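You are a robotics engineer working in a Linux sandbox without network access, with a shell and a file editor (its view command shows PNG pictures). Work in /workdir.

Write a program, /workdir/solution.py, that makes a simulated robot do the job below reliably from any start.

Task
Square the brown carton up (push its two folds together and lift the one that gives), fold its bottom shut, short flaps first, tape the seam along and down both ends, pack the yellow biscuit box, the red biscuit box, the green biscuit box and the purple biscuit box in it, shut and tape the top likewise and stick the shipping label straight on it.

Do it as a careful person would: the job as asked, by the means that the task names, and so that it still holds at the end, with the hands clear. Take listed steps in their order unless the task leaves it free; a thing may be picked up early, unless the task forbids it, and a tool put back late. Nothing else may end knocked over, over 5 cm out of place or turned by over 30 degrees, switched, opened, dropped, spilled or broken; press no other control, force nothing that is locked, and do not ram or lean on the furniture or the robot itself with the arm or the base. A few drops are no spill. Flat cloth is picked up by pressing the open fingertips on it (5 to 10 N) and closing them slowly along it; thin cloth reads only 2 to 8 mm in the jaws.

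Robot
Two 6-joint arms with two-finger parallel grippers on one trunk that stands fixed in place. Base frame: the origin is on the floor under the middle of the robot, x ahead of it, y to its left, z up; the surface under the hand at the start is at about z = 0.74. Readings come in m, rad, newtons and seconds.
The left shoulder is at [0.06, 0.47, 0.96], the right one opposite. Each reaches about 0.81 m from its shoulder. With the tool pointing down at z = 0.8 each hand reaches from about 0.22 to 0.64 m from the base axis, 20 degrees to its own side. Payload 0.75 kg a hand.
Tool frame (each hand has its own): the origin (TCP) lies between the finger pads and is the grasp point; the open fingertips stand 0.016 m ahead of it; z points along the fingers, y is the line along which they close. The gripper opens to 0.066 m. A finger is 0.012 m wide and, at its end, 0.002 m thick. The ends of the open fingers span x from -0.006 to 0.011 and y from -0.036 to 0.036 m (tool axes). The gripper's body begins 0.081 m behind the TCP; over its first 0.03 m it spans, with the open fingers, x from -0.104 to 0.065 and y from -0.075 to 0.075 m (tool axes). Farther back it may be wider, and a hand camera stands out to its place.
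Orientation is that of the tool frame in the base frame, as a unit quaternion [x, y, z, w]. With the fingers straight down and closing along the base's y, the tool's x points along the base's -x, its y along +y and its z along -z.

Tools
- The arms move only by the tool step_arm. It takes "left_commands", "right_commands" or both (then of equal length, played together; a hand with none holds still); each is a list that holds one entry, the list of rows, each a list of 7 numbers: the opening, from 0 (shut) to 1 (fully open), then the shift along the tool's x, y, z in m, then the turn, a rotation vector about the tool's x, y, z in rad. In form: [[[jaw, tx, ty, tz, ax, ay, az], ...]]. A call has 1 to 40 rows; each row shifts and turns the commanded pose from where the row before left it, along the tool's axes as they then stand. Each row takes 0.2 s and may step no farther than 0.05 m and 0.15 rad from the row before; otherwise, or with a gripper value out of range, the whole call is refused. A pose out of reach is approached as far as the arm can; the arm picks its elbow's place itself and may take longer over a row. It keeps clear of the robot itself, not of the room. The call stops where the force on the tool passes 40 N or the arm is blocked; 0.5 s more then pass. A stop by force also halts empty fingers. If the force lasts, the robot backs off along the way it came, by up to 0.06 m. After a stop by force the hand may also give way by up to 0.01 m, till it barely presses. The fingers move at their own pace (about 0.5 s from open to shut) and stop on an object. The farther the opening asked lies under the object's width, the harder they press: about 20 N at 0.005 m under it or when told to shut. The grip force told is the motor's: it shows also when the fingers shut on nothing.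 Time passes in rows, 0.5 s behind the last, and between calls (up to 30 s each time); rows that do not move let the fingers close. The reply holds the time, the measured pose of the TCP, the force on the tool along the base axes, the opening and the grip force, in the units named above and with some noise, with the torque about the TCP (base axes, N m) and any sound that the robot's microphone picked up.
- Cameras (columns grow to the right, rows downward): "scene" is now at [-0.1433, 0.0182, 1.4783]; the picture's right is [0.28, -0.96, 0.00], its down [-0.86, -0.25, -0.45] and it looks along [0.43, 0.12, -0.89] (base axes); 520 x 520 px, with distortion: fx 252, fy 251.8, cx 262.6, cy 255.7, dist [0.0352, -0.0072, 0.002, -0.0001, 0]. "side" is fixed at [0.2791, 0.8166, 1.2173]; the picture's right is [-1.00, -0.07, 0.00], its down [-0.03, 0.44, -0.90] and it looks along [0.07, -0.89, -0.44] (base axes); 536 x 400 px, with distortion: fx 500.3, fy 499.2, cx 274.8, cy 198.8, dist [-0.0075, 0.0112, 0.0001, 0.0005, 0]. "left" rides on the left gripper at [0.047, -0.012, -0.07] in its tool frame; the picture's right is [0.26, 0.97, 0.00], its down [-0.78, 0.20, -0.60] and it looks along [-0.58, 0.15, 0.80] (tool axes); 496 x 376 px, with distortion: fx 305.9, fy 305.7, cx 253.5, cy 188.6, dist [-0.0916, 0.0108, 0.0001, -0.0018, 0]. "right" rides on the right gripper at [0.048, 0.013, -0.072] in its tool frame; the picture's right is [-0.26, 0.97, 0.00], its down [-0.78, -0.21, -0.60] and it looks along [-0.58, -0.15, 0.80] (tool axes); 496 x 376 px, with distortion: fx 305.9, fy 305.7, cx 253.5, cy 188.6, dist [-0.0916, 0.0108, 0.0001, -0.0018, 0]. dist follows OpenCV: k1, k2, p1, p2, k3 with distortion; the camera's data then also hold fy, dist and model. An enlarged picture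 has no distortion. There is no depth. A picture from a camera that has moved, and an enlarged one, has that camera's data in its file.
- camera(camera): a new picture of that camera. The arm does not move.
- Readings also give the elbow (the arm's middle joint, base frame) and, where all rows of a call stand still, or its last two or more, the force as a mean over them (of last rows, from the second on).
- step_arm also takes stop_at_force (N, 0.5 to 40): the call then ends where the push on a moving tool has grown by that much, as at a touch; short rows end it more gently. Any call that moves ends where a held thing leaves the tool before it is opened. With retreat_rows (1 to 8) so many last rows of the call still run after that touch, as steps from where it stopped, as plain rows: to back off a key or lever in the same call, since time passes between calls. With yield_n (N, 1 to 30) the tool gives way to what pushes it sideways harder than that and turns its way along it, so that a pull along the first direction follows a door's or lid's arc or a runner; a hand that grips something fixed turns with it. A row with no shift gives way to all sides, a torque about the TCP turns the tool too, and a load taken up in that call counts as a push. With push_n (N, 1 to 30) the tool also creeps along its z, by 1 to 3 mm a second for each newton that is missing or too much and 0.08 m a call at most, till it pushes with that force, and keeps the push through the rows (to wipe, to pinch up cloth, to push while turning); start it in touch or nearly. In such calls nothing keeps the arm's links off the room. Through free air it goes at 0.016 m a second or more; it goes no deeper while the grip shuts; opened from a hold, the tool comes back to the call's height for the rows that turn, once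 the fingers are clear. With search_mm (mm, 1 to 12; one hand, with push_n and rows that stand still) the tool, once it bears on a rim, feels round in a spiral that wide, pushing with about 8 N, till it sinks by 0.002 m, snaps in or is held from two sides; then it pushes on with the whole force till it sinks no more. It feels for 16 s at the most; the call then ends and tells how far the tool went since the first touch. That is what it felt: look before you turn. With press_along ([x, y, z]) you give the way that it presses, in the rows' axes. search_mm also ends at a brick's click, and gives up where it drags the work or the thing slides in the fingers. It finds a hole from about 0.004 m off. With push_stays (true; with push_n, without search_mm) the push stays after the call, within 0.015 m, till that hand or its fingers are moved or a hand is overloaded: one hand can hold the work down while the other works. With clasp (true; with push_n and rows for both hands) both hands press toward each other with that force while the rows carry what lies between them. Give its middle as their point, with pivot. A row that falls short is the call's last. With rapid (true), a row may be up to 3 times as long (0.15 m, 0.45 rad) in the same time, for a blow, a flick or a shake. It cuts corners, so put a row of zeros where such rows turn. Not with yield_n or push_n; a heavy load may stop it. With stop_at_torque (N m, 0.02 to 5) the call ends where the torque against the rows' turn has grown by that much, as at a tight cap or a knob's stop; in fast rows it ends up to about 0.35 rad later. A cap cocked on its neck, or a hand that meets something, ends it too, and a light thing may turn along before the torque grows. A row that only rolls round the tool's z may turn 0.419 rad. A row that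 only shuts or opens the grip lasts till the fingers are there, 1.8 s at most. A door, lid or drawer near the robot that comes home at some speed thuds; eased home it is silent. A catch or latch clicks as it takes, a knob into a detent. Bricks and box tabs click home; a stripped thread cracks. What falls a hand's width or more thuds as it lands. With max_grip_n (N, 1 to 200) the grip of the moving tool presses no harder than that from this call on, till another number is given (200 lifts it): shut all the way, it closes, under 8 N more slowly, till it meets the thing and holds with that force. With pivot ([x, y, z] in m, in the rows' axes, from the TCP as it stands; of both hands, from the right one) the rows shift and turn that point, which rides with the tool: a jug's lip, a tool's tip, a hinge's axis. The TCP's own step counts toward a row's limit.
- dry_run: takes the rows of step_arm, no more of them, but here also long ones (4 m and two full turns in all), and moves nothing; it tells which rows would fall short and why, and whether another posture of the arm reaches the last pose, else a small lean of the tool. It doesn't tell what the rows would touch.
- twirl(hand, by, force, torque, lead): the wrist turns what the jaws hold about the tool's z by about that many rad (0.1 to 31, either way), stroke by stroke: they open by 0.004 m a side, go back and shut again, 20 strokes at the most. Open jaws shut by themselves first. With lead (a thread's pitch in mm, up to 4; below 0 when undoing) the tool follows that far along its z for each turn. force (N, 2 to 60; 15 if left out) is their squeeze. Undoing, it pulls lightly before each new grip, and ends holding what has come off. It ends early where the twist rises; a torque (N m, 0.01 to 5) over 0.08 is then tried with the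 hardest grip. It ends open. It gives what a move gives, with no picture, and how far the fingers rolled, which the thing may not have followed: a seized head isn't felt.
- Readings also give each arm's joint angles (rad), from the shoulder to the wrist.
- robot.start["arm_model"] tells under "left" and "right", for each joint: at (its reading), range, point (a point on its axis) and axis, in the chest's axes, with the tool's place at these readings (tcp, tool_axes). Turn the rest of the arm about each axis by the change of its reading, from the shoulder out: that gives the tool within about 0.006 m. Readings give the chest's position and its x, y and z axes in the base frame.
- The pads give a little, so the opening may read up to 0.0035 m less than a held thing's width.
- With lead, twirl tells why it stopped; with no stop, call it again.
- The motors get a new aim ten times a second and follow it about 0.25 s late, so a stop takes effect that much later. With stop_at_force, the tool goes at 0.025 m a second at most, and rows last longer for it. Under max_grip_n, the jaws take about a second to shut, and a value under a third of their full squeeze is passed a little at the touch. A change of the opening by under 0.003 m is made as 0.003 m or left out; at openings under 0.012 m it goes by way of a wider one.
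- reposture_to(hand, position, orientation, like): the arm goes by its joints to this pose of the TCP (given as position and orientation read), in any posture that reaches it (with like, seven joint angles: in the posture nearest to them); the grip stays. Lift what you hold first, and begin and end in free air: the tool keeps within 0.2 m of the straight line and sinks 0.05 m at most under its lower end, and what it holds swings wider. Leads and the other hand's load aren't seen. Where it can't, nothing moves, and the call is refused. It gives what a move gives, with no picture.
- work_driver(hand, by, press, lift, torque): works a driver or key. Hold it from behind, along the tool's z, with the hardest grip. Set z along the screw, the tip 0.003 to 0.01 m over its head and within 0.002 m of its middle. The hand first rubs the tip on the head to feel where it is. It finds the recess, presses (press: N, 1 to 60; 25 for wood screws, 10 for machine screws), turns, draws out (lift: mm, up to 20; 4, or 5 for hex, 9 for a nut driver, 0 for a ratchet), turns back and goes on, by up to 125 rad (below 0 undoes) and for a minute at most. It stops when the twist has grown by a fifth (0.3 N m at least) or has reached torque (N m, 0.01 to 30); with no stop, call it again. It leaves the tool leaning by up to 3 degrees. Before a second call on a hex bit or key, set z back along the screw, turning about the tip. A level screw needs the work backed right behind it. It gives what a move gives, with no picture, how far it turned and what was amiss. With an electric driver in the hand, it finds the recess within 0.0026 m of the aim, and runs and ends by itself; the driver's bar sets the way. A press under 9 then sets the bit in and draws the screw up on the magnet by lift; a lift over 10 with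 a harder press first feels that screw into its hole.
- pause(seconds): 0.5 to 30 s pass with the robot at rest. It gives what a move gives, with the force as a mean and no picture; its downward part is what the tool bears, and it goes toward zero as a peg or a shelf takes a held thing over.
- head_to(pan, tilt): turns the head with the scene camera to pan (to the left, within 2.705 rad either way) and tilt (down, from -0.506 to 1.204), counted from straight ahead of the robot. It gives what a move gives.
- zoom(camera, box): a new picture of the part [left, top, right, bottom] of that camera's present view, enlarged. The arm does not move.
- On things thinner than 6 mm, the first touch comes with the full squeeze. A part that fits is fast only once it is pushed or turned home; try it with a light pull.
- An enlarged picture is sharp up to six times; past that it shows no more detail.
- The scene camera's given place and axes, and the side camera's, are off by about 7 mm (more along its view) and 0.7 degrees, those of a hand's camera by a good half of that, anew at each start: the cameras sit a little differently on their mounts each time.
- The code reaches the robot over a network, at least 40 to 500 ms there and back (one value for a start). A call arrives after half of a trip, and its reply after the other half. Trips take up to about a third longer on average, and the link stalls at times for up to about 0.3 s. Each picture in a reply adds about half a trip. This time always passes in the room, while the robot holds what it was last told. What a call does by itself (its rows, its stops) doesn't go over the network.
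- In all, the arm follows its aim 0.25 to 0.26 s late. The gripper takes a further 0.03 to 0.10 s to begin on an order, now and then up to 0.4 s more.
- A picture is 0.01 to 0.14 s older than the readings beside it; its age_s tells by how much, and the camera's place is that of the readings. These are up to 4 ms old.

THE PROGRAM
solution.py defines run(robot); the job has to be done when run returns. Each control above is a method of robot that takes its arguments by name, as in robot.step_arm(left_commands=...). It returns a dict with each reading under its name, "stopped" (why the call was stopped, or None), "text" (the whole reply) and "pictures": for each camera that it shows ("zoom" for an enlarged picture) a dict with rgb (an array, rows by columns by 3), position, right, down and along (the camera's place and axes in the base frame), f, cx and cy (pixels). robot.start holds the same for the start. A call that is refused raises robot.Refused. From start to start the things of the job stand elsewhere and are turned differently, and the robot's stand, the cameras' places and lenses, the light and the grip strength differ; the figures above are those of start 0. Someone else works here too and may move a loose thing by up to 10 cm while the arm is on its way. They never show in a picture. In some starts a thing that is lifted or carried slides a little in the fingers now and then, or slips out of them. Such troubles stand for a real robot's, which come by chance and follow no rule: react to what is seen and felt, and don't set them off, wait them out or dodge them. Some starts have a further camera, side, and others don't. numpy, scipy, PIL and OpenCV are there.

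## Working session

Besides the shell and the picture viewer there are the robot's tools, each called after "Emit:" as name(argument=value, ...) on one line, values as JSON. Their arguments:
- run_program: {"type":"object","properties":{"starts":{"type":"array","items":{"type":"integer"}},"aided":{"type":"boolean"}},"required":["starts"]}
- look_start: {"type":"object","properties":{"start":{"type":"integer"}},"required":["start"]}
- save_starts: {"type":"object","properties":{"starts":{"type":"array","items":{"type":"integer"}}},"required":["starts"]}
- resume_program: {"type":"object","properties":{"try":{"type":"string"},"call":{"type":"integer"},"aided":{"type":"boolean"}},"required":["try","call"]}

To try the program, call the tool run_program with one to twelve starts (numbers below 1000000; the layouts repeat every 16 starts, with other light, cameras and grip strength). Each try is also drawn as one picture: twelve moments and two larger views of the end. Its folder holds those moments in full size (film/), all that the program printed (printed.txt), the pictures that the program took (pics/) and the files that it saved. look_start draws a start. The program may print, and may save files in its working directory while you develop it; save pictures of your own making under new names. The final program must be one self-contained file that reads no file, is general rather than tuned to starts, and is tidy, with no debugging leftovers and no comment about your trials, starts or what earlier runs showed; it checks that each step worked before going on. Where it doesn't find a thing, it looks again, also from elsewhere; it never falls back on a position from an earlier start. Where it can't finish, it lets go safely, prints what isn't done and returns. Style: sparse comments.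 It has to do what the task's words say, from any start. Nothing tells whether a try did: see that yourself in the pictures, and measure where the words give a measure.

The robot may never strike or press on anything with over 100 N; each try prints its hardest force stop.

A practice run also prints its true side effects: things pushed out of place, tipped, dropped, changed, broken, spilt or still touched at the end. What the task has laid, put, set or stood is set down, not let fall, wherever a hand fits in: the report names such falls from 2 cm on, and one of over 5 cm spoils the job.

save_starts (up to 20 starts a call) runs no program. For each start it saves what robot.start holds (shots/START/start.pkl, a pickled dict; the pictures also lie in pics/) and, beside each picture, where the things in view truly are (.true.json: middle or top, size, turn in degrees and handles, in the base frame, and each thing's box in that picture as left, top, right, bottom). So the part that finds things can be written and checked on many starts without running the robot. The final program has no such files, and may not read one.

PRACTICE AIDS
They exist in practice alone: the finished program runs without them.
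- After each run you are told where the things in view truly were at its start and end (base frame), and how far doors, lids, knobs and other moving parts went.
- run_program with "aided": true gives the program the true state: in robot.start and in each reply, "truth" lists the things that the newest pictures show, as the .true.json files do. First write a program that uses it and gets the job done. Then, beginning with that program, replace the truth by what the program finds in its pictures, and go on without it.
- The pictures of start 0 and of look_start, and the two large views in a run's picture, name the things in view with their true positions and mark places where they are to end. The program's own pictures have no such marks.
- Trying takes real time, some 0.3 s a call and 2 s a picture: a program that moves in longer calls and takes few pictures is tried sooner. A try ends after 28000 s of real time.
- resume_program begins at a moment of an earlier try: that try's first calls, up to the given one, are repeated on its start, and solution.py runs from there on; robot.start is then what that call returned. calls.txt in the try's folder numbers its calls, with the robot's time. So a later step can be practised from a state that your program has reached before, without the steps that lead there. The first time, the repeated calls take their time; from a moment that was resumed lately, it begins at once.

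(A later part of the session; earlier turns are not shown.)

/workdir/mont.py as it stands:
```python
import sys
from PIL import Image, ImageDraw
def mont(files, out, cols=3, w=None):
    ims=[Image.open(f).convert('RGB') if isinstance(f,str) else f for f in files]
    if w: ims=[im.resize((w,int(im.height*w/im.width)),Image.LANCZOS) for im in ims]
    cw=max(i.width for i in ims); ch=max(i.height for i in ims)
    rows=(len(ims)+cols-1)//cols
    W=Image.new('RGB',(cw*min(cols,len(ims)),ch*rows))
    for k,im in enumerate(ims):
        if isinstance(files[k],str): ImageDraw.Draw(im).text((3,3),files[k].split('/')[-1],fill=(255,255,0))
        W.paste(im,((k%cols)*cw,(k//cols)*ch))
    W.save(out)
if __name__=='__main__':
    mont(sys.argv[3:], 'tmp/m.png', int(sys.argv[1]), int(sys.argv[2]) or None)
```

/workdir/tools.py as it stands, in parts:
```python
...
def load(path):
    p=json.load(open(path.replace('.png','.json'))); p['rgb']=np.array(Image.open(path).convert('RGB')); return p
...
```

View /workdir/tmp/m.png

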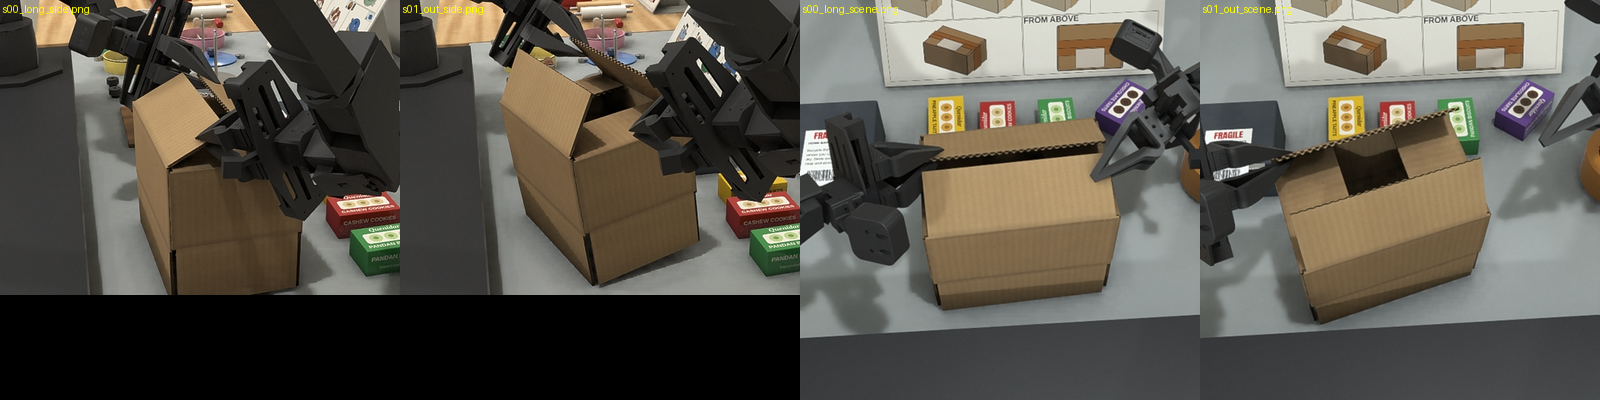

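```bash
cd /workdir && ls && ls runs | tail -5 && cat src/core.py
```

```text
b.sh
last.sh
mont.py
pics
runs
shots
solution.py
src
start0
tmp
tools.py
032_start3
033_start3
034_start3
035_start3
036_start3
import cv2
import numpy as np
from scipy.optimize import least_squares
from scipy.spatial.transform import Rotation as Rot

TABLE = 0.74
TIP = 0.016
HANDS = ("left", "right")
X, Y, Z = np.eye(3)


class Failed(Exception):
    pass


def unit(v):
    v = np.asarray(v, float)
    return v / np.linalg.norm(v)


def turn(axis, deg):
    return Rot.from_rotvec(unit(axis) * np.radians(deg)).as_matrix()


def wrap(deg, period=360.0):
    return (deg + period / 2) % period - period / 2


def frame(R=None, p=(0, 0, 0)):
    T = np.eye(4)
    if R is not None:
        T[:3, :3] = R
    T[:3, 3] = p
    return T


def inv(T):
    return frame(T[:3, :3].T, -T[:3, :3].T @ T[:3, 3])


def at(T, p):
    return np.asarray(p, float) @ T[:3, :3].T + T[:3, 3]


def shifted(T, d):
    return frame(T[:3, :3], T[:3, 3] + d)


def rotvec(R):
    return Rot.from_matrix(R).as_rotvec()


def aim(z, y):
    """Tool axes with the fingers along z, closing along y."""
    z = unit(z)
    y = unit(np.asarray(y, float) - z * (z @ y))
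    return np.column_stack([np.cross(y, z), y, z])


def tip_at(p, R, side=0.0):
    """Tool pose that puts the fingertips at p."""
    return frame(R, np.asarray(p, float) - R @ [0, side, TIP])


def blend(A, B, s):
    R = A[:3, :3] @ Rot.from_rotvec(s * rotvec(A[:3, :3].T @ B[:3, :3])).as_matrix()
    return frame(R, A[:3, 3] + s * (B[:3, 3] - A[:3, 3]))


SHOULDER = {"left": np.array([0.06, 0.47, 0.96]), "right": np.array([0.06, -0.47, 0.96])}
UPPER, FORE, WRIST, CROOK = np.hypot(0.3, 0.06), 0.3, 0.1997, np.arctan2(0.06, 0.3)
LIMITS = np.array([[-3.054, 3.054], [-1.815, 1.221], [0.035, 3.106], [-3.054, 3.054], [-1.832, 2.199], [-3.054, 3.054]])


def postures(hand, T):
    """The sets of six joint angles that give a tool pose, limits aside."""
    s = 1.0 if hand == "right" else -1.0
    w = T[:3, 3] - WRIST * T[:3, 2] - SHOULDER[hand]
    head, r, d = np.arctan2(w[1], w[0]), np.hypot(w[0], w[1]), np.linalg.norm(w)
    if not abs(UPPER - FORE) < d < UPPER + FORE:
        return []
    lean = np.arctan2(r, w[2]) - np.arccos((UPPER ** 2 + d * d - FORE ** 2) / (2 * UPPER * d))
    dip = np.arctan2(UPPER * np.cos(lean) - w[2], r - UPPER * np.sin(lean))
    M = (turn(Z, np.degrees(head)) @ turn(Y, np.degrees(dip) + 90)).T @ T[:3, :3]
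    bend = np.arccos(np.clip(M[2, 2], -1, 1))
    a, b = np.arctan2(M[1, 2], M[0, 2]), np.arctan2(M[2, 1], -M[2, 0])
    options = []
    for roll, pitch, spin in ((a, bend, b), (a + np.pi, -bend, b + np.pi)):
        q = np.array([s * head, lean - CROOK, dip + np.pi / 2 - lean + CROOK, s * roll, pitch, s * spin])
        q[[3, 5]] = wrap(q[[3, 5]], 2 * np.pi)
        options.append(q)
    return options


def joints_for(hand, T, near):
    """The posture for T that follows on from near, or None."""
    options = [near + wrap(q - near, 2 * np.pi) for q in postures(hand, T)]
    return min(options, key=lambda q: np.abs(q - near)[3:].sum(), default=None)


def pose_for(hand, q):
    s = 1.0 if hand == "right" else -1.0
    head, lean, elbow, roll, pitch, spin = np.degrees(q) * [s, 1, 1, s, 1, s]
    upper = turn(Z, head) @ turn(Y, lean)
    fore = upper @ turn(Y, elbow)
    R = fore @ turn(Z, roll) @ turn(Y, pitch) @ turn(Z, spin)
    return frame(R, SHOULDER[hand] + upper @ [0.06, 0, 0.3] + FORE * fore[:, 2] + WRIST * R[:, 2])


def slack(q):
    return -1.0 if q is None else min((q - LIMITS[:, 0]).min(), (LIMITS[:, 1] - q).min())


def between(A, B, step=0.02, swing=0.1):
    n = max(np.linalg.norm(B[:3, 3] - A[:3, 3]) / step, np.linalg.norm(rotvec(A[:3, :3].T @ B[:3, :3])) / swing)
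    n = max(1, int(np.ceil(n - 1e-6)))
    return [blend(A, B, (k + 1) / n) for k in range(n)]


def margin(hand, path, q):
    """How far a path stays from the joint limits and a straight wrist, and its last posture."""
    worst = 1.0
    for A, B in zip(path[:1] + path, path):
        for T in between(A, B):
            last, q = q, joints_for(hand, T, q)
            if q is None:
                return -1.0, last
            worst = min(worst, slack(q), abs(q[4]) - 0.12, 0.6 - np.abs(q - last).max())
    return worst, q


def best_posture(hand, path):
    """The posture to begin a path in, and the margin that it keeps."""
    rated = [(margin(hand, path, q)[0], q) for q in postures(hand, path[0])]
    return max(rated, key=lambda r: min(r[0], 0.25) - 0.02 * abs(r[1][3]), default=(-1.0, None))


class View:
    """A picture with its camera."""

    def __init__(self, pic, fix=None):
        self.rgb = pic["rgb"]
        self.K = np.array([[pic["f"], 0, pic["cx"]], [0, pic.get("fy", pic["f"]), pic["cy"]], [0, 0, 1.0]])
        self.dist = np.array(pic.get("dist", np.zeros(5)), float)
        R = Rot.from_matrix(np.column_stack([pic["right"], pic["down"], pic["along"]])).as_matrix()
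        self.told = frame(R, pic["position"])
        self.T = self.told if fix is None else self.told @ fix

    def project(self, P):
        c = at(inv(self.T), P)
        x, y = c[..., 0] / c[..., 2], c[..., 1] / c[..., 2]
        k1, k2, p1, p2 = self.dist[:4]
        r2 = x * x + y * y
        k = 1 + k1 * r2 + k2 * r2 * r2
        u = x * k + 2 * p1 * x * y + p2 * (r2 + 2 * x * x)
        v = y * k + p1 * (r2 + 2 * y * y) + 2 * p2 * x * y
        return np.stack([self.K[0, 0] * u + self.K[0, 2], self.K[1, 1] * v + self.K[1, 2]], -1)

    def rays(self, uv):
        n = cv2.undistortPoints(np.asarray(uv, float).reshape(-1, 1, 2), self.K, self.dist).reshape(-1, 2)
        return np.column_stack([n, np.ones(len(n))]) @ self.T[:3, :3].T

    def on_plane(self, uv, z):
        d = self.rays(uv)
        return self.T[:3, 3] + d * ((z - self.T[2, 3]) / d[:, 2])[:, None]


class Arm:
    """One arm's aim, and the lead that its command needs to overcome joint friction."""

    def __init__(self, hand, pose, q):
        self.hand, self.jaw = hand, 1.0
        self.band = np.array([[-6, -18, -4, -6, -5, -6], [6, 6, 12, 6, 4, 6]]) * 1e-3
        self.rebase(pose, q)

    def rebase(self, pose, q):
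        self.goal = self.cmd = pose
        self.q, self.lead = q, np.zeros(6)

    def command(self, T, q=None):
        q = joints_for(self.hand, T, self.q) if q is None else q
        self.lead = np.clip(self.lead + 6 * (q - self.q), *self.band)
        last, self.goal, self.q, self.cmd = self.cmd, T, q, pose_for(self.hand, q + self.lead)
        D = inv(last) @ self.cmd
        over = max(np.linalg.norm(D[:3, 3]) / 0.0495, np.linalg.norm(rotvec(D[:3, :3])) / 0.1485)
        if over > 1:
            self.cmd = blend(last, self.cmd, 1 / over)
            D = inv(last) @ self.cmd
        return [float(v) for v in (self.jaw, *D[:3, 3], *rotvec(D[:3, :3]))]

    def learn(self, measured, retry):
        miss = wrap(self.q - joints_for(self.hand, measured, self.q), 2 * np.pi)
        for j, e in enumerate(np.clip(miss, -0.02, 0.02)):
            for side in (0, 1):
                if abs(self.lead[j] - self.band[side, j]) < 5e-4:
                    self.band[side, j] += e * (0.9 if retry else 0.4)
                    self.band[1 - side, j] += 0.25 * e
                    break
            if self.band[1, j] - self.band[0, j] < 0.004:
                self.band[:, j] = self.band[:, j].mean() + np.array([-0.002, 0.002])
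            if retry and abs(e) > (0.0012 if j < 3 else 0.003):
                self.lead[j] = self.band[int(e > 0), j]


class Rig:
    """The two arms, commanded by poses in the base frame."""

    def __init__(self, robot):
        self.robot = robot
        self.reply = robot.start
        self.arms = {h: Arm(h, self.pose(h), self.joints(h)) for h in HANDS}

    def pose(self, hand):
        return frame(Rot.from_quat(self.reply[hand + "_orientation"]).as_matrix(), self.reply[hand + "_position"])

    def tip(self, hand):
        return at(self.pose(hand), [0, 0, TIP])

    def goal(self, hand):
        return self.arms[hand].goal

    def joints(self, hand):
        return np.delete(np.array(self.reply[hand + "_joint angles"]), 2)

    def force(self, hand):
        return np.array(self.reply[hand + "_ft_force"])

    def opening(self, hand):
        return self.reply[hand + "_opening"]

    def move(self, left=None, right=None, speed=0.2, spin=0.65, jaw=None, rest=0, **options):
        """Play both hands through their poses together; jaw maps a hand to its opening."""
        paths = {h: list(np.reshape(p, (-1, 4, 4))) for h, p in zip(HANDS, (left, right)) if p is not None}
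        for h, width in (jaw or {}).items():
            self.arms[h].jaw = width
            paths.setdefault(h, [self.goal(h)])
        steps = {h: [self.goal(h)] for h in paths}
        for i in range(max(map(len, paths.values()))):
            ends = {h: (steps[h][-1], p[min(i, len(p) - 1)]) for h, p in paths.items()}
            n = max(max(np.linalg.norm(B[:3, 3] - A[:3, 3]) / min(0.2 * speed, 0.042),
                        np.linalg.norm(rotvec(A[:3, :3].T @ B[:3, :3])) / min(0.2 * spin, 0.135))
                    for A, B in ends.values())
            n = max(1, int(np.ceil(n - 1e-6)))
            for h, (A, B) in ends.items():
                steps[h] += [blend(A, B, (k + 1) / n) for k in range(n)]
        steps = {h: s[1:] + s[-1:] * rest for h, s in steps.items()}
        for h, s in steps.items():
            q = self.arms[h].q
            for T in s:
                q = joints_for(h, T, q)
                if slack(q) < 0:
                    raise Failed(f"the {h} hand cannot reach {np.round(T[:3, 3], 2)}")
        for first in range(0, len(next(iter(steps.values()))), 40):
            rows = {h + "_commands": [[self.arms[h].command(T) for T in s[first:first + 40]]] for h, s in steps.items()}
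            self.reply = self.robot.step_arm(**rows, **options)
            for h in steps:
                D = inv(self.goal(h)) @ self.pose(h)
                if np.linalg.norm(D[:3, 3]) > 0.04 or np.linalg.norm(rotvec(D[:3, :3])) > 0.2:
                    self.reply["stopped"] = self.reply["stopped"] or f"the {h} hand fell short"
            if self.reply["stopped"] or "push_n" in options:
                for h in steps:
                    self.arms[h].rebase(self.pose(h), self.joints(h))
                if self.reply["stopped"]:
                    return self.reply["stopped"]
        return None

    def go(self, hand, path, jaw=None, **options):
        return self.move(**{hand: path}, jaw=None if jaw is None else {hand: jaw}, **options)

    def enter(self, hand, path):
        """Through free air to the first pose of a path, in a posture that can follow all of it."""
        path = list(np.reshape(path, (-1, 4, 4)))
        room, q = best_posture(hand, path)
        if room < 0:
            raise Failed(f"the {hand} hand cannot follow its way from {np.round(path[0][:3, 3], 2)}")
        if margin(hand, [self.goal(hand)] + path, self.arms[hand].q)[0] > min(room - 0.02, 0.08):
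            return self.go(hand, path[0], speed=0.21)
        arm, q0 = self.arms[hand], self.arms[hand].q
        sweep = [pose_for(hand, q0 + s * (q - q0)) for s in np.linspace(0, 1, 50)]
        n = 1 + int(49 * max(max(np.linalg.norm(B[:3, 3] - A[:3, 3]) / 0.04, np.linalg.norm(rotvec(A[:3, :3].T @ B[:3, :3])) / 0.13)
                             for A, B in zip(sweep, sweep[1:])))
        rows = [arm.command(pose_for(hand, v), v) for v in np.linspace(q0, q, n + 1)[1:]]
        for first in range(0, n, 40):
            self.reply = self.robot.step_arm(**{hand + "_commands": [rows[first:first + 40]]})
        if self.reply["stopped"] or np.abs(self.joints(hand) - q).max() > 0.3:
            arm.rebase(self.pose(hand), self.joints(hand))
            raise Failed(f"the {hand} arm did not get into its posture")

    def settle(self, *hands, within=0.0012, tries=3):
        """In free air, trim the command until the hands stand where they were aimed."""
        for n in range(tries + 1):
            off = [h for h in hands if np.linalg.norm(self.tip(h) - at(self.goal(h), [0, 0, TIP])) > within]
            if not off or n == tries:
                break
            for h in off:
                self.arms[h].learn(self.pose(h), retry=True)
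            self.move(**{h: self.goal(h) for h in off}, rest=1)

    def place(self, left=None, right=None, within=0.0012, **options):
        stopped = self.move(left, right, rest=1, **options)
        if not stopped:
            self.settle(*[h for h, p in zip(HANDS, (left, right)) if p is not None], within=within)
        return stopped
```

```bash
cd /workdir && cat src/dev.py && cat src/exp.py && cat b.sh last.sh
```

```text
import json, pickle, os
np.set_printoptions(precision=4, suppress=True, linewidth=200)
_LOG = open("log.txt", "w")
def log(*a):
    print(*a, file=_LOG, flush=True)
def truth(rig, reply=None):
    return {t["name"].replace("brown carton ", "").replace(" biscuit box", ""): t for t in (reply or rig.reply).get("truth", [])}
def state(rig, tag="", hands=HANDS):
    for h in hands:
        P = rig.pose(h); C = rig.goal(h)
        log(f"{tag} t={rig.reply['time_s']} {h[0]} tip", at(P, [0, 0, TIP]), "err mm", np.round(1000 * (P[:3, 3] - C[:3, 3]), 1), "deg", np.round(np.degrees(rotvec(P[:3, :3] @ C[:3, :3].T)), 1), "F", rig.force(h), "o", rig.opening(h), rig.reply[h + "_grip_force"], rig.reply["stopped"] or "")
    extra = [l for l in rig.reply["text"].split("\n") if not l.startswith(("time_s", "left_", "right_", "chest", "head", "left joints", "right joints", "truth"))]
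    if extra: log("   ", extra)
def carton(rig, tag=""):
    t = truth(rig)
    c = t.get("brown carton")
    log(tag, "carton", c and (c["centre"], c["yaw"], c["tilt"]), {k.replace(" flap", "").replace("bottom", "b").replace("top", "t").replace(" ", "_"): v["now"] for k, v in t.items() if "now" in v})
_N = [0]
def snap(rig, tag, P=(0.35, -0.05, 0.8), w=0.22, cams=("scene", "side")):
    from PIL import Image
    for c in cams:
        if c in HANDS:
            r = rig.robot.camera(camera=c); pic = r["pictures"][c]
        else:
            if not hasattr(rig, "_full"): rig._full = {}
            if c not in rig._full:
                try: rig._full[c] = rig.robot.camera(camera=c)["pictures"][c]
                except rig.robot.Refused: continue
            v = View(rig._full[c]); uv = v.project(np.array(P)); H, W = v.rgb.shape[:2]
            s = w * v.K[0, 0] / np.linalg.norm(v.T[:3, 3] - P); sy = min(s * H / W, H / 2); s = sy * W / H
            u0 = np.clip(uv[0] - s, 0, W - 2 * s); v0 = np.clip(uv[1] - sy, 0, H - 2 * sy)
            r = rig.robot.zoom(camera=c, box=[int(u0), int(v0), int(u0 + 2 * s), int(v0 + 2 * sy)]); pic = r["pictures"]["zoom"]
        Image.fromarray(pic["rgb"]).save(f"s{_N[0]:02d}_{tag}_{c}.png")
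        if "truth" in r: rig.reply["truth"] = r["truth"]
    _N[0] += 1
class Counter:
    """Counts calls so that checkpoints can be resumed."""
    def __init__(self, robot, n=0):
        self._r, self.n, self.start, self.Refused = robot, n, robot.start, robot.Refused
    def __getattr__(self, k):
        f = getattr(self._r, k)
        def call(**kw):
            self.n += 1
            return f(**kw)
        return call
def mark(rig, name, **extra):
    d = {k: v for k, v in rig.__dict__.items() if k not in ("robot",)}
    pickle.dump((rig.robot.n, d, extra), open(f"cp_{name}.pkl", "wb"))
    log(f"## checkpoint {name}: call {rig.robot.n}")
def begin(robot, cp=None, cls=None):
    import sys, types
    m = types.ModuleType(Rig.__module__); m.__dict__.update(globals()); sys.modules[Rig.__module__] = m
    rig = (cls or Rig)(Counter(robot))
    extra = {}
    if cp:
        n, d, extra = pickle.load(open("/workdir/runs/" + cp, "rb"))
        rig.__dict__.update(d); rig.robot.n = n
    return rig, extra
def true_box(rig, fresh=True):
    """Box frame (origin middle, x toward the left wall, y toward the back wall, z bottom to top) and wall angle."""
    if fresh:
        r = rig.robot.zoom(camera="scene", box=[130, 130, 390, 390]); rig.reply["truth"] = r["truth"]
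    t = truth(rig)
    th = [t[k]["now"] if k != "back wall" else 180 - t[k]["now"] for k in ("right wall", "left wall", "back wall") if k in t]
    th = th[0] if th else 90.0
    c, s = np.cos(np.radians(th)), np.sin(np.radians(th))
    o = np.array([-0.067 * c, 0.067 * s, 0])
    loc = {"left wall": (0.1 - 0.134 * c, 0.134 * s, 0), "right wall": (-0.1, 0, 0), "back wall": (-0.1 - 0.134 * c, 0.134 * s, 0)}
    for e, sg in (("bottom", -1), ("top", 1)):
        loc.update({f"front {e} flap": (0, -0.0015, sg * 0.0455), f"back {e} flap": (-0.134 * c, 0.134 * s + 0.0015, sg * 0.0455),
                    f"left {e} flap": (0.1015 - 0.067 * c, 0.067 * s, sg * 0.042), f"right {e} flap": (-0.1015 - 0.067 * c, 0.067 * s, sg * 0.042)})
    A, B = [], []
    for k, p in loc.items():
        if k in t: A.append(np.array(p) - o); B.append(t[k]["pivot"])
        if k in t and k.endswith("wall"): A.append(np.array(p) - o - 0.06 * Z); B.append(t[k]["pivot"] + 0.06 * np.array(t[k]["axis"]))
    if "brown carton" in t: A.append(np.array([0, -0.0015, 0]) - o); B.append(t["brown carton"]["centre"])
    A, B = np.array(A), np.array(B)
    R = Rot.align_vectors(B - B.mean(0), A - A.mean(0))[0].as_matrix()
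    return frame(R, B.mean(0) - R @ A.mean(0)), th
def flaps(rig):
    return " ".join(f"{k[0]}{k.split()[1][0]}={v['now']:.0f}" for k, v in sorted(truth(rig).items(), key=lambda kv: kv[0].split()[1:] + [kv[0]]) if k.endswith("flap"))
def short(rig, tag):
    try:
        K, th = true_box(rig, False); b = f"box {K[:3, 3].round(3)} x{K[:3, 0].round(2)} z{K[:3, 2].round(2)} th {th}"
    except Exception: b = "box ?"
    log(tag, *[rig.tip(h).round(3) for h in HANDS], rig.force("left").round(0), rig.force("right").round(0), b, flaps(rig), rig.reply["stopped"] or "")
def level(K):
    """Frame at the hinge plane: y along the length toward the left, z up."""
    y = K[:3, 0] * np.sign(K[1, 0]); y = unit([y[0], y[1], 0])
    return frame(np.column_stack([np.cross(y, Z), y, Z]), K[:3, 3] + 0.0455 * Z)
def run(robot):
    try:
        go(robot)
    except Failed as e:
        import traceback; log("FAILED", e, [f.lineno for f in traceback.extract_tb(e.__traceback__)], traceback.extract_tb(e.__traceback__)[1].line)
def lpinch(C, s, a, back=0.0, r=0.045):
    """Hand s (1 left) on long flap s (1 back) at angle a."""
    R = aim([0, -s * np.cos(0.55), -np.sin(0.55)], X)
    R = R if R[2, 0] < 0 else R @ turn(Z, 180)
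    return C @ frame(turn(Y, -s * a), [s * 0.067, 0, 0]) @ tip_at(np.array([s * 0.0015, s * 0.072, r]) - back * R[:, 2], R)
def go(robot):
    rig, e = begin(robot, "033_start3/cp_ready.pkl")
    C = e["C"]
    def look(tag): true_box(rig); short(rig, tag)
    rig.move(shifted(rig.goal("left"), [0.01, 0.04, 0.06]), shifted(rig.goal("right"), [-0.01, -0.04, 0.06]))
    rig.move(jaw={"left": 0.6, "right": 0.6})
    for h, s in zip(HANDS, (1, -1)):
        rig.enter(h, [lpinch(C, s, 0, 0.07), lpinch(C, s, 0), lpinch(C, s, 35), lpinch(C, s, 70)]); log(rig.joints(h))
    rig.move(lpinch(C, 1, 0), lpinch(C, -1, 0), speed=0.08, rest=1)
    rig.move(jaw={"left": 0, "right": 0}, rest=2); look("pinched")
    mark(rig, "pinched", C=C)
    for A in ((10, 20), (30,), (40,), (50, 60), (68,)):
        rig.move([lpinch(C, 1, a, r=0.043) for a in A], [lpinch(C, -1, a, r=0.043) for a in A], spin=0.4, rest=1); look(f"{A[-1]} o={rig.opening('left')} {rig.opening('right')}")
    snap(rig, "long", P=(0.31, -0.03, 0.87))
    rig.move(jaw={"left": 0.1, "right": 0.1}, rest=1)
    rig.move(lpinch(C, 1, 55, 0.06), lpinch(C, -1, 55, 0.06), speed=0.06, rest=1); look("out")
    snap(rig, "out", P=(0.31, -0.03, 0.87))
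    mark(rig, "out", C=C)
#!/bin/bash
# build a practice solution.py from parts
cd /workdir; cat "$@" > solution.py; python3 -c "import ast;ast.parse(open('solution.py').read())"
#!/bin/bash
# last.sh COLS WIDTH GLOB : print the newest run's log and build a montage
cd /workdir; R=$(ls -d runs/* | sort -V | tail -1); echo $R; cut -c1-${CUT:-230} $R/log.txt | tail -${N:-60}
python3 -c "from PIL import Image; Image.new('RGB',(8,8)).save('/workdir/tmp/m.png')"
[ -n "$1" ] && (c=$1; w=$2; shift 2; fs=""; for g in "$@"; do fs="$fs $(ls $R/$g 2>/dev/null)"; done; python3 mont.py $c $w $fs 2>/dev/null)
true
```

View /workdir/start0/pics/000_scene.png

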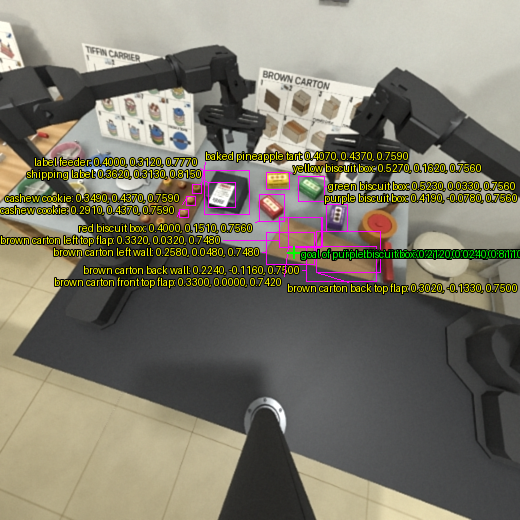

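```bash
cd /workdir && ls runs/036_start3 runs/036_start3/pics | head -50; cat runs/036_start3/printed.txt | head; ls pics shots shots/3 shots/3/pics tmp; python3 - <<'E'
import json
d=json.load(open('shots/3/pics/000_scene.true.json'))
for t in (d if isinstance(d,list) else d.get('things',d)): print(t)
E
```

```text
runs/036_start3:
calls.txt
cp_out.pkl
cp_pinched.pkl
film
film.png
log.txt
pics
printed.txt
s00_long_scene.png
s00_long_side.png
s01_out_scene.png
s01_out_side.png
solution.py

runs/036_start3/pics:
150_zoom.json
150_zoom.png
152_zoom.json
152_zoom.png
154_zoom.json
154_zoom.png
156_zoom.json
156_zoom.png
158_zoom.json
158_zoom.png
161_zoom.json
161_zoom.png
162_zoom.json
162_zoom.png
163_zoom.json
163_zoom.png
166_zoom.json
166_zoom.png
167_zoom.json
167_zoom.png
168_zoom.json
168_zoom.png
pics:

shots:
0
1
10
11
12
13
14
15
2
3
4
5
6
7
8
9

shots/3:
pics
start.pkl

shots/3/pics:
000_left.json
000_left.png
000_left.true.json
000_right.json
000_right.png
000_right.true.json
000_scene.json
000_scene.png
000_scene.true.json
000_side.json
000_side.png
000_side.true.json

tmp:
a.png
a.py
cone.py
g.py
lay.py
ld.py
m.png
m2.png
reach.py
scenes.png
scenes0.png
scenes1.png
scenes2.png
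scenes3.png
{'name': 'brown carton', 'centre': [0.33, 0.002, 0.742], 'size': [0.2, 0.091, 0.004], 'yaw': -90.0, 'tilt': 0, 'foot_top_z': [0.74, 0.743]}
{'name': 'yellow biscuit box', 'centre': [0.529, 0.051, 0.756], 'size': [0.08, 0.05, 0.033], 'yaw': -179.0, 'tilt': 0, 'foot_top_z': [0.74, 0.773], 'box': [227, 248, 238, 265]}
{'name': 'brown carton inside', 'top': [0.29, 0.002, 0.811], 'size': [0.188, 0.123], 'yaw': -90.0}
{'name': 'red biscuit box', 'centre': [0.515, -0.021, 0.756], 'size': [0.08, 0.05, 0.033], 'yaw': -1.0, 'tilt': 0, 'foot_top_z': [0.74, 0.773], 'box': [241, 249, 253, 265]}
{'name': 'green biscuit box', 'centre': [0.515, -0.105, 0.756], 'size': [0.08, 0.05, 0.033], 'yaw': 1.0, 'tilt': 0, 'foot_top_z': [0.74, 0.773], 'box': [258, 246, 270, 264]}
{'name': 'purple biscuit box', 'centre': [0.541, -0.204, 0.756], 'size': [0.08, 0.05, 0.033], 'yaw': 139.0, 'tilt': 0, 'foot_top_z': [0.74, 0.773], 'box': [274, 241, 289, 258]}
{'name': 'shipping label', 'centre': [0.433, 0.2, 0.815], 'size': [0.06, 0.09, 0.0], 'yaw': -90.0, 'tilt': 0, 'foot_top_z': [0.814, 0.816], 'box': [190, 259, 206, 277]}
{'name': 'brown carton back wall', 'centre': [0.33, -0.132, 0.75], 'moves': 'turns', 'axis': [-1.0, 0.0, 0.0], 'pivot': [0.33, -0.232, 0.748], 'now': 178.0, 'shut_open': [90.0, 0.0], 'box': [252, 275, 301, 298]}
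{'name': 'brown carton right wall', 'centre': [0.33, -0.165, 0.744], 'moves': 'turns', 'axis': [-1.0, 0.0, 0.0], 'pivot': [0.33, -0.098, 0.743], 'now': 2.0, 'shut_open': [90.0, 0.0]}
{'name': 'brown carton back bottom flap', 'centre': [0.25, -0.132, 0.75], 'handles': [[0.224, -0.165, 0.75]], 'moves': 'turns', 'axis': [0.0, -1.0, 0.0], 'pivot': [0.284, -0.132, 0.75], 'now': 0.0, 'shut_open': [90.0, 0.0], 'box': [255, 292, 304, 313]}
{'name': 'brown carton back top flap', 'centre': [0.41, -0.132, 0.75], 'handles': [[0.436, -0.132, 0.75]], 'moves': 'turns', 'axis': [0.0, 1.0, 0.0], 'pivot': [0.376, -0.132, 0.75], 'now': 0.0, 'shut_open': [90.0, 0.0], 'box': [252, 264, 294, 280]}
{'name': 'brown carton right bottom flap', 'centre': [0.254, -0.165, 0.744], 'handles': [[0.228, -0.144, 0.743]], 'moves': 'turns', 'axis': [0.0, 1.0, -0.03], 'pivot': [0.288, -0.165, 0.744], 'now': -0.0, 'shut_open': [90.0, 0.0]}
{'name': 'brown carton right top flap', 'centre': [0.406, -0.165, 0.744], 'handles': [[0.432, -0.165, 0.744]], 'moves': 'turns', 'axis': [0.0, -1.0, 0.03], 'pivot': [0.372, -0.165, 0.744], 'now': -0.0, 'shut_open': [90.0, 0.0]}
{'name': 'brown carton left bottom flap', 'centre': [0.254, 0.035, 0.748], 'handles': [[0.228, 0.014, 0.749]], 'moves': 'turns', 'axis': [0.0, -1.0, 0.03], 'pivot': [0.288, 0.035, 0.748], 'now': 0.0, 'shut_open': [90.0, 0.0], 'box': [224, 297, 255, 318]}
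{'name': 'brown carton front bottom flap', 'centre': [0.25, 0.002, 0.742], 'handles': [[0.224, 0.035, 0.742]], 'moves': 'turns', 'axis': [0.0, 1.0, 0.0], 'pivot': [0.284, 0.002, 0.742], 'now': 0.0, 'shut_open': [90.0, 0.0], 'box': [225, 298, 257, 318]}
{'name': 'red tape gun', 'centre': [0.383, -0.327, 0.769], 'size': [0.307, 0.125, 0.058], 'yaw': 0.0, 'tilt': 0, 'foot_top_z': [0.74, 0.798], 'handles': [[0.29, -0.344, 0.769]], 'box': [298, 241, 333, 299]}
```

```bash
cd /workdir && ls runs/002_start3 runs/002*/pics runs/00[3-9]*/ runs/010*/ | head -120; cat runs/010*/solution.py | sed -n '/^def go\|^def run/,$p' | head -60
```

```text
runs/002_start3:
calls.txt
film
film.png
pics
printed.txt
solution.py

runs/002_start3/pics:
000_left.json
000_left.png
000_right.json
000_right.png
000_scene.json
000_scene.png
000_side.json
000_side.png
005_scene.json
005_scene.png
006_zoom.json
006_zoom.png
007_zoom.json
007_zoom.png
008_zoom.json
008_zoom.png
009_zoom.json
009_zoom.png
011_right.json
011_right.png
014_right.json
014_right.png
016_right.json
016_right.png
018_right.json
018_right.png
019_zoom.json
019_zoom.png

runs/003_start3/:
calls.txt
film
film.png
log.txt
pics
printed.txt
s00_above_scene.png
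s00_above_side.png
s01_down_left.png
s01_down_right.png
s01_down_scene.png
s01_down_side.png
s02_push_scene.png
s02_push_side.png
s03_th20_scene.png
s03_th20_side.png
s04_th60_scene.png
s04_th60_side.png
s05_th90_scene.png
s05_th90_side.png
s06_rel_scene.png
s06_rel_side.png
solution.py

runs/004_start3/:
calls.txt
cp_down.pkl
film
film.png
log.txt
pics
printed.txt
s00_down_side.png
s01_down_scene.png
s02_end_scene.png
s02_end_side.png
solution.py

runs/005_start4/:
calls.txt
cp_end.pkl
film
film.png
log.txt
pics
printed.txt
s00_end_scene.png
s00_end_side.png
solution.py

runs/006_start3/:
calls.txt
cp_lift.pkl
cp_press.pkl
film
film.png
log.txt
pics
printed.txt
s00_press_left.png
s00_press_scene.png
s00_press_side.png
s01_lift_scene.png
s01_lift_side.png
solution.py

runs/007_start3/:
calls.txt
cp_lift.pkl
cp_shut.pkl
film
film.png
log.txt
pics
printed.txt
rec.pkl
s00_shut_right.png
s00_shut_side.png
s01_lift_right.png
s01_lift_side.png
solution.py
def run(robot):
    rig, _ = begin(robot, "009_start3/cp_hang.pkl")
    def gun(tag):
        t = truth(rig); g = t.get("red tape gun")
        state(rig, tag, ["right"]); log("   gun", g and (g["centre"], g["yaw"], g["tilt"], g["handles"], g["foot_top_z"]), t.get("back wall", {}).get("centre"), [k for k in t if "tape" in k])
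    def roller(x, z, lean, y=-0.13):
        a = np.radians(lean)
        R = aim([-np.sin(a), 0, -np.cos(a)], -X)
        return frame(R, np.array([x, y, z]) - R @ [0, -0.0335, 0.257])
    rig.move(right=shifted(rig.goal("right"), [0, 0, 0.03]), speed=0.05)
    rig.move(tip_at([0.33, 0.07, 0.8], aim([0, -0.5, -1], X)), roller(0.28, 0.83, 0), speed=0.1, spin=0.4)
    rig.move(tip_at([0.33, 0.07, 0.738], aim([0, -0.5, -1], X)), roller(0.28, 0.78, 0), speed=0.05, rest=5)
    rig.settle("right"); gun("above")
    W = dict(P=(0.33, -0.13, 0.78), w=0.1, cams=("side",))
    snap(rig, "above", **W)
    for z in (0.765, 0.758, 0.752):
        rig.move(right=roller(0.28, z, 0), speed=0.03, rest=1); gun(f"z{z}")
    snap(rig, "press", **W)
    for x in (0.31, 0.35, 0.39):
        rig.move(right=roller(x, 0.754, 0), speed=0.03, rest=1); gun(f"x{x}")
    snap(rig, "rolled", **W); snap(rig, "rolled", P=(0.33, -0.13, 0.78), w=0.12, cams=("scene",))
    mark(rig, "rolled")
    for lean in (-15, -25, -35, -42, -48):
        rig.move(right=[roller(0.39, 0.757, lean + 3), roller(0.39, 0.757, lean)], speed=0.06, rest=1); gun(f"lean{lean}")
        if lean in (-35, -48): snap(rig, f"lean{lean}", **W)
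    rig.move(right=roller(0.39, 0.8, -48), speed=0.04, rest=1); gun("up")
    snap(rig, "up", **W)
```

```bash
cd /workdir && python3 mont.py 2 800 runs/002_start3/pics/00[6-9]_zoom.png
```

```text
(no output)
```

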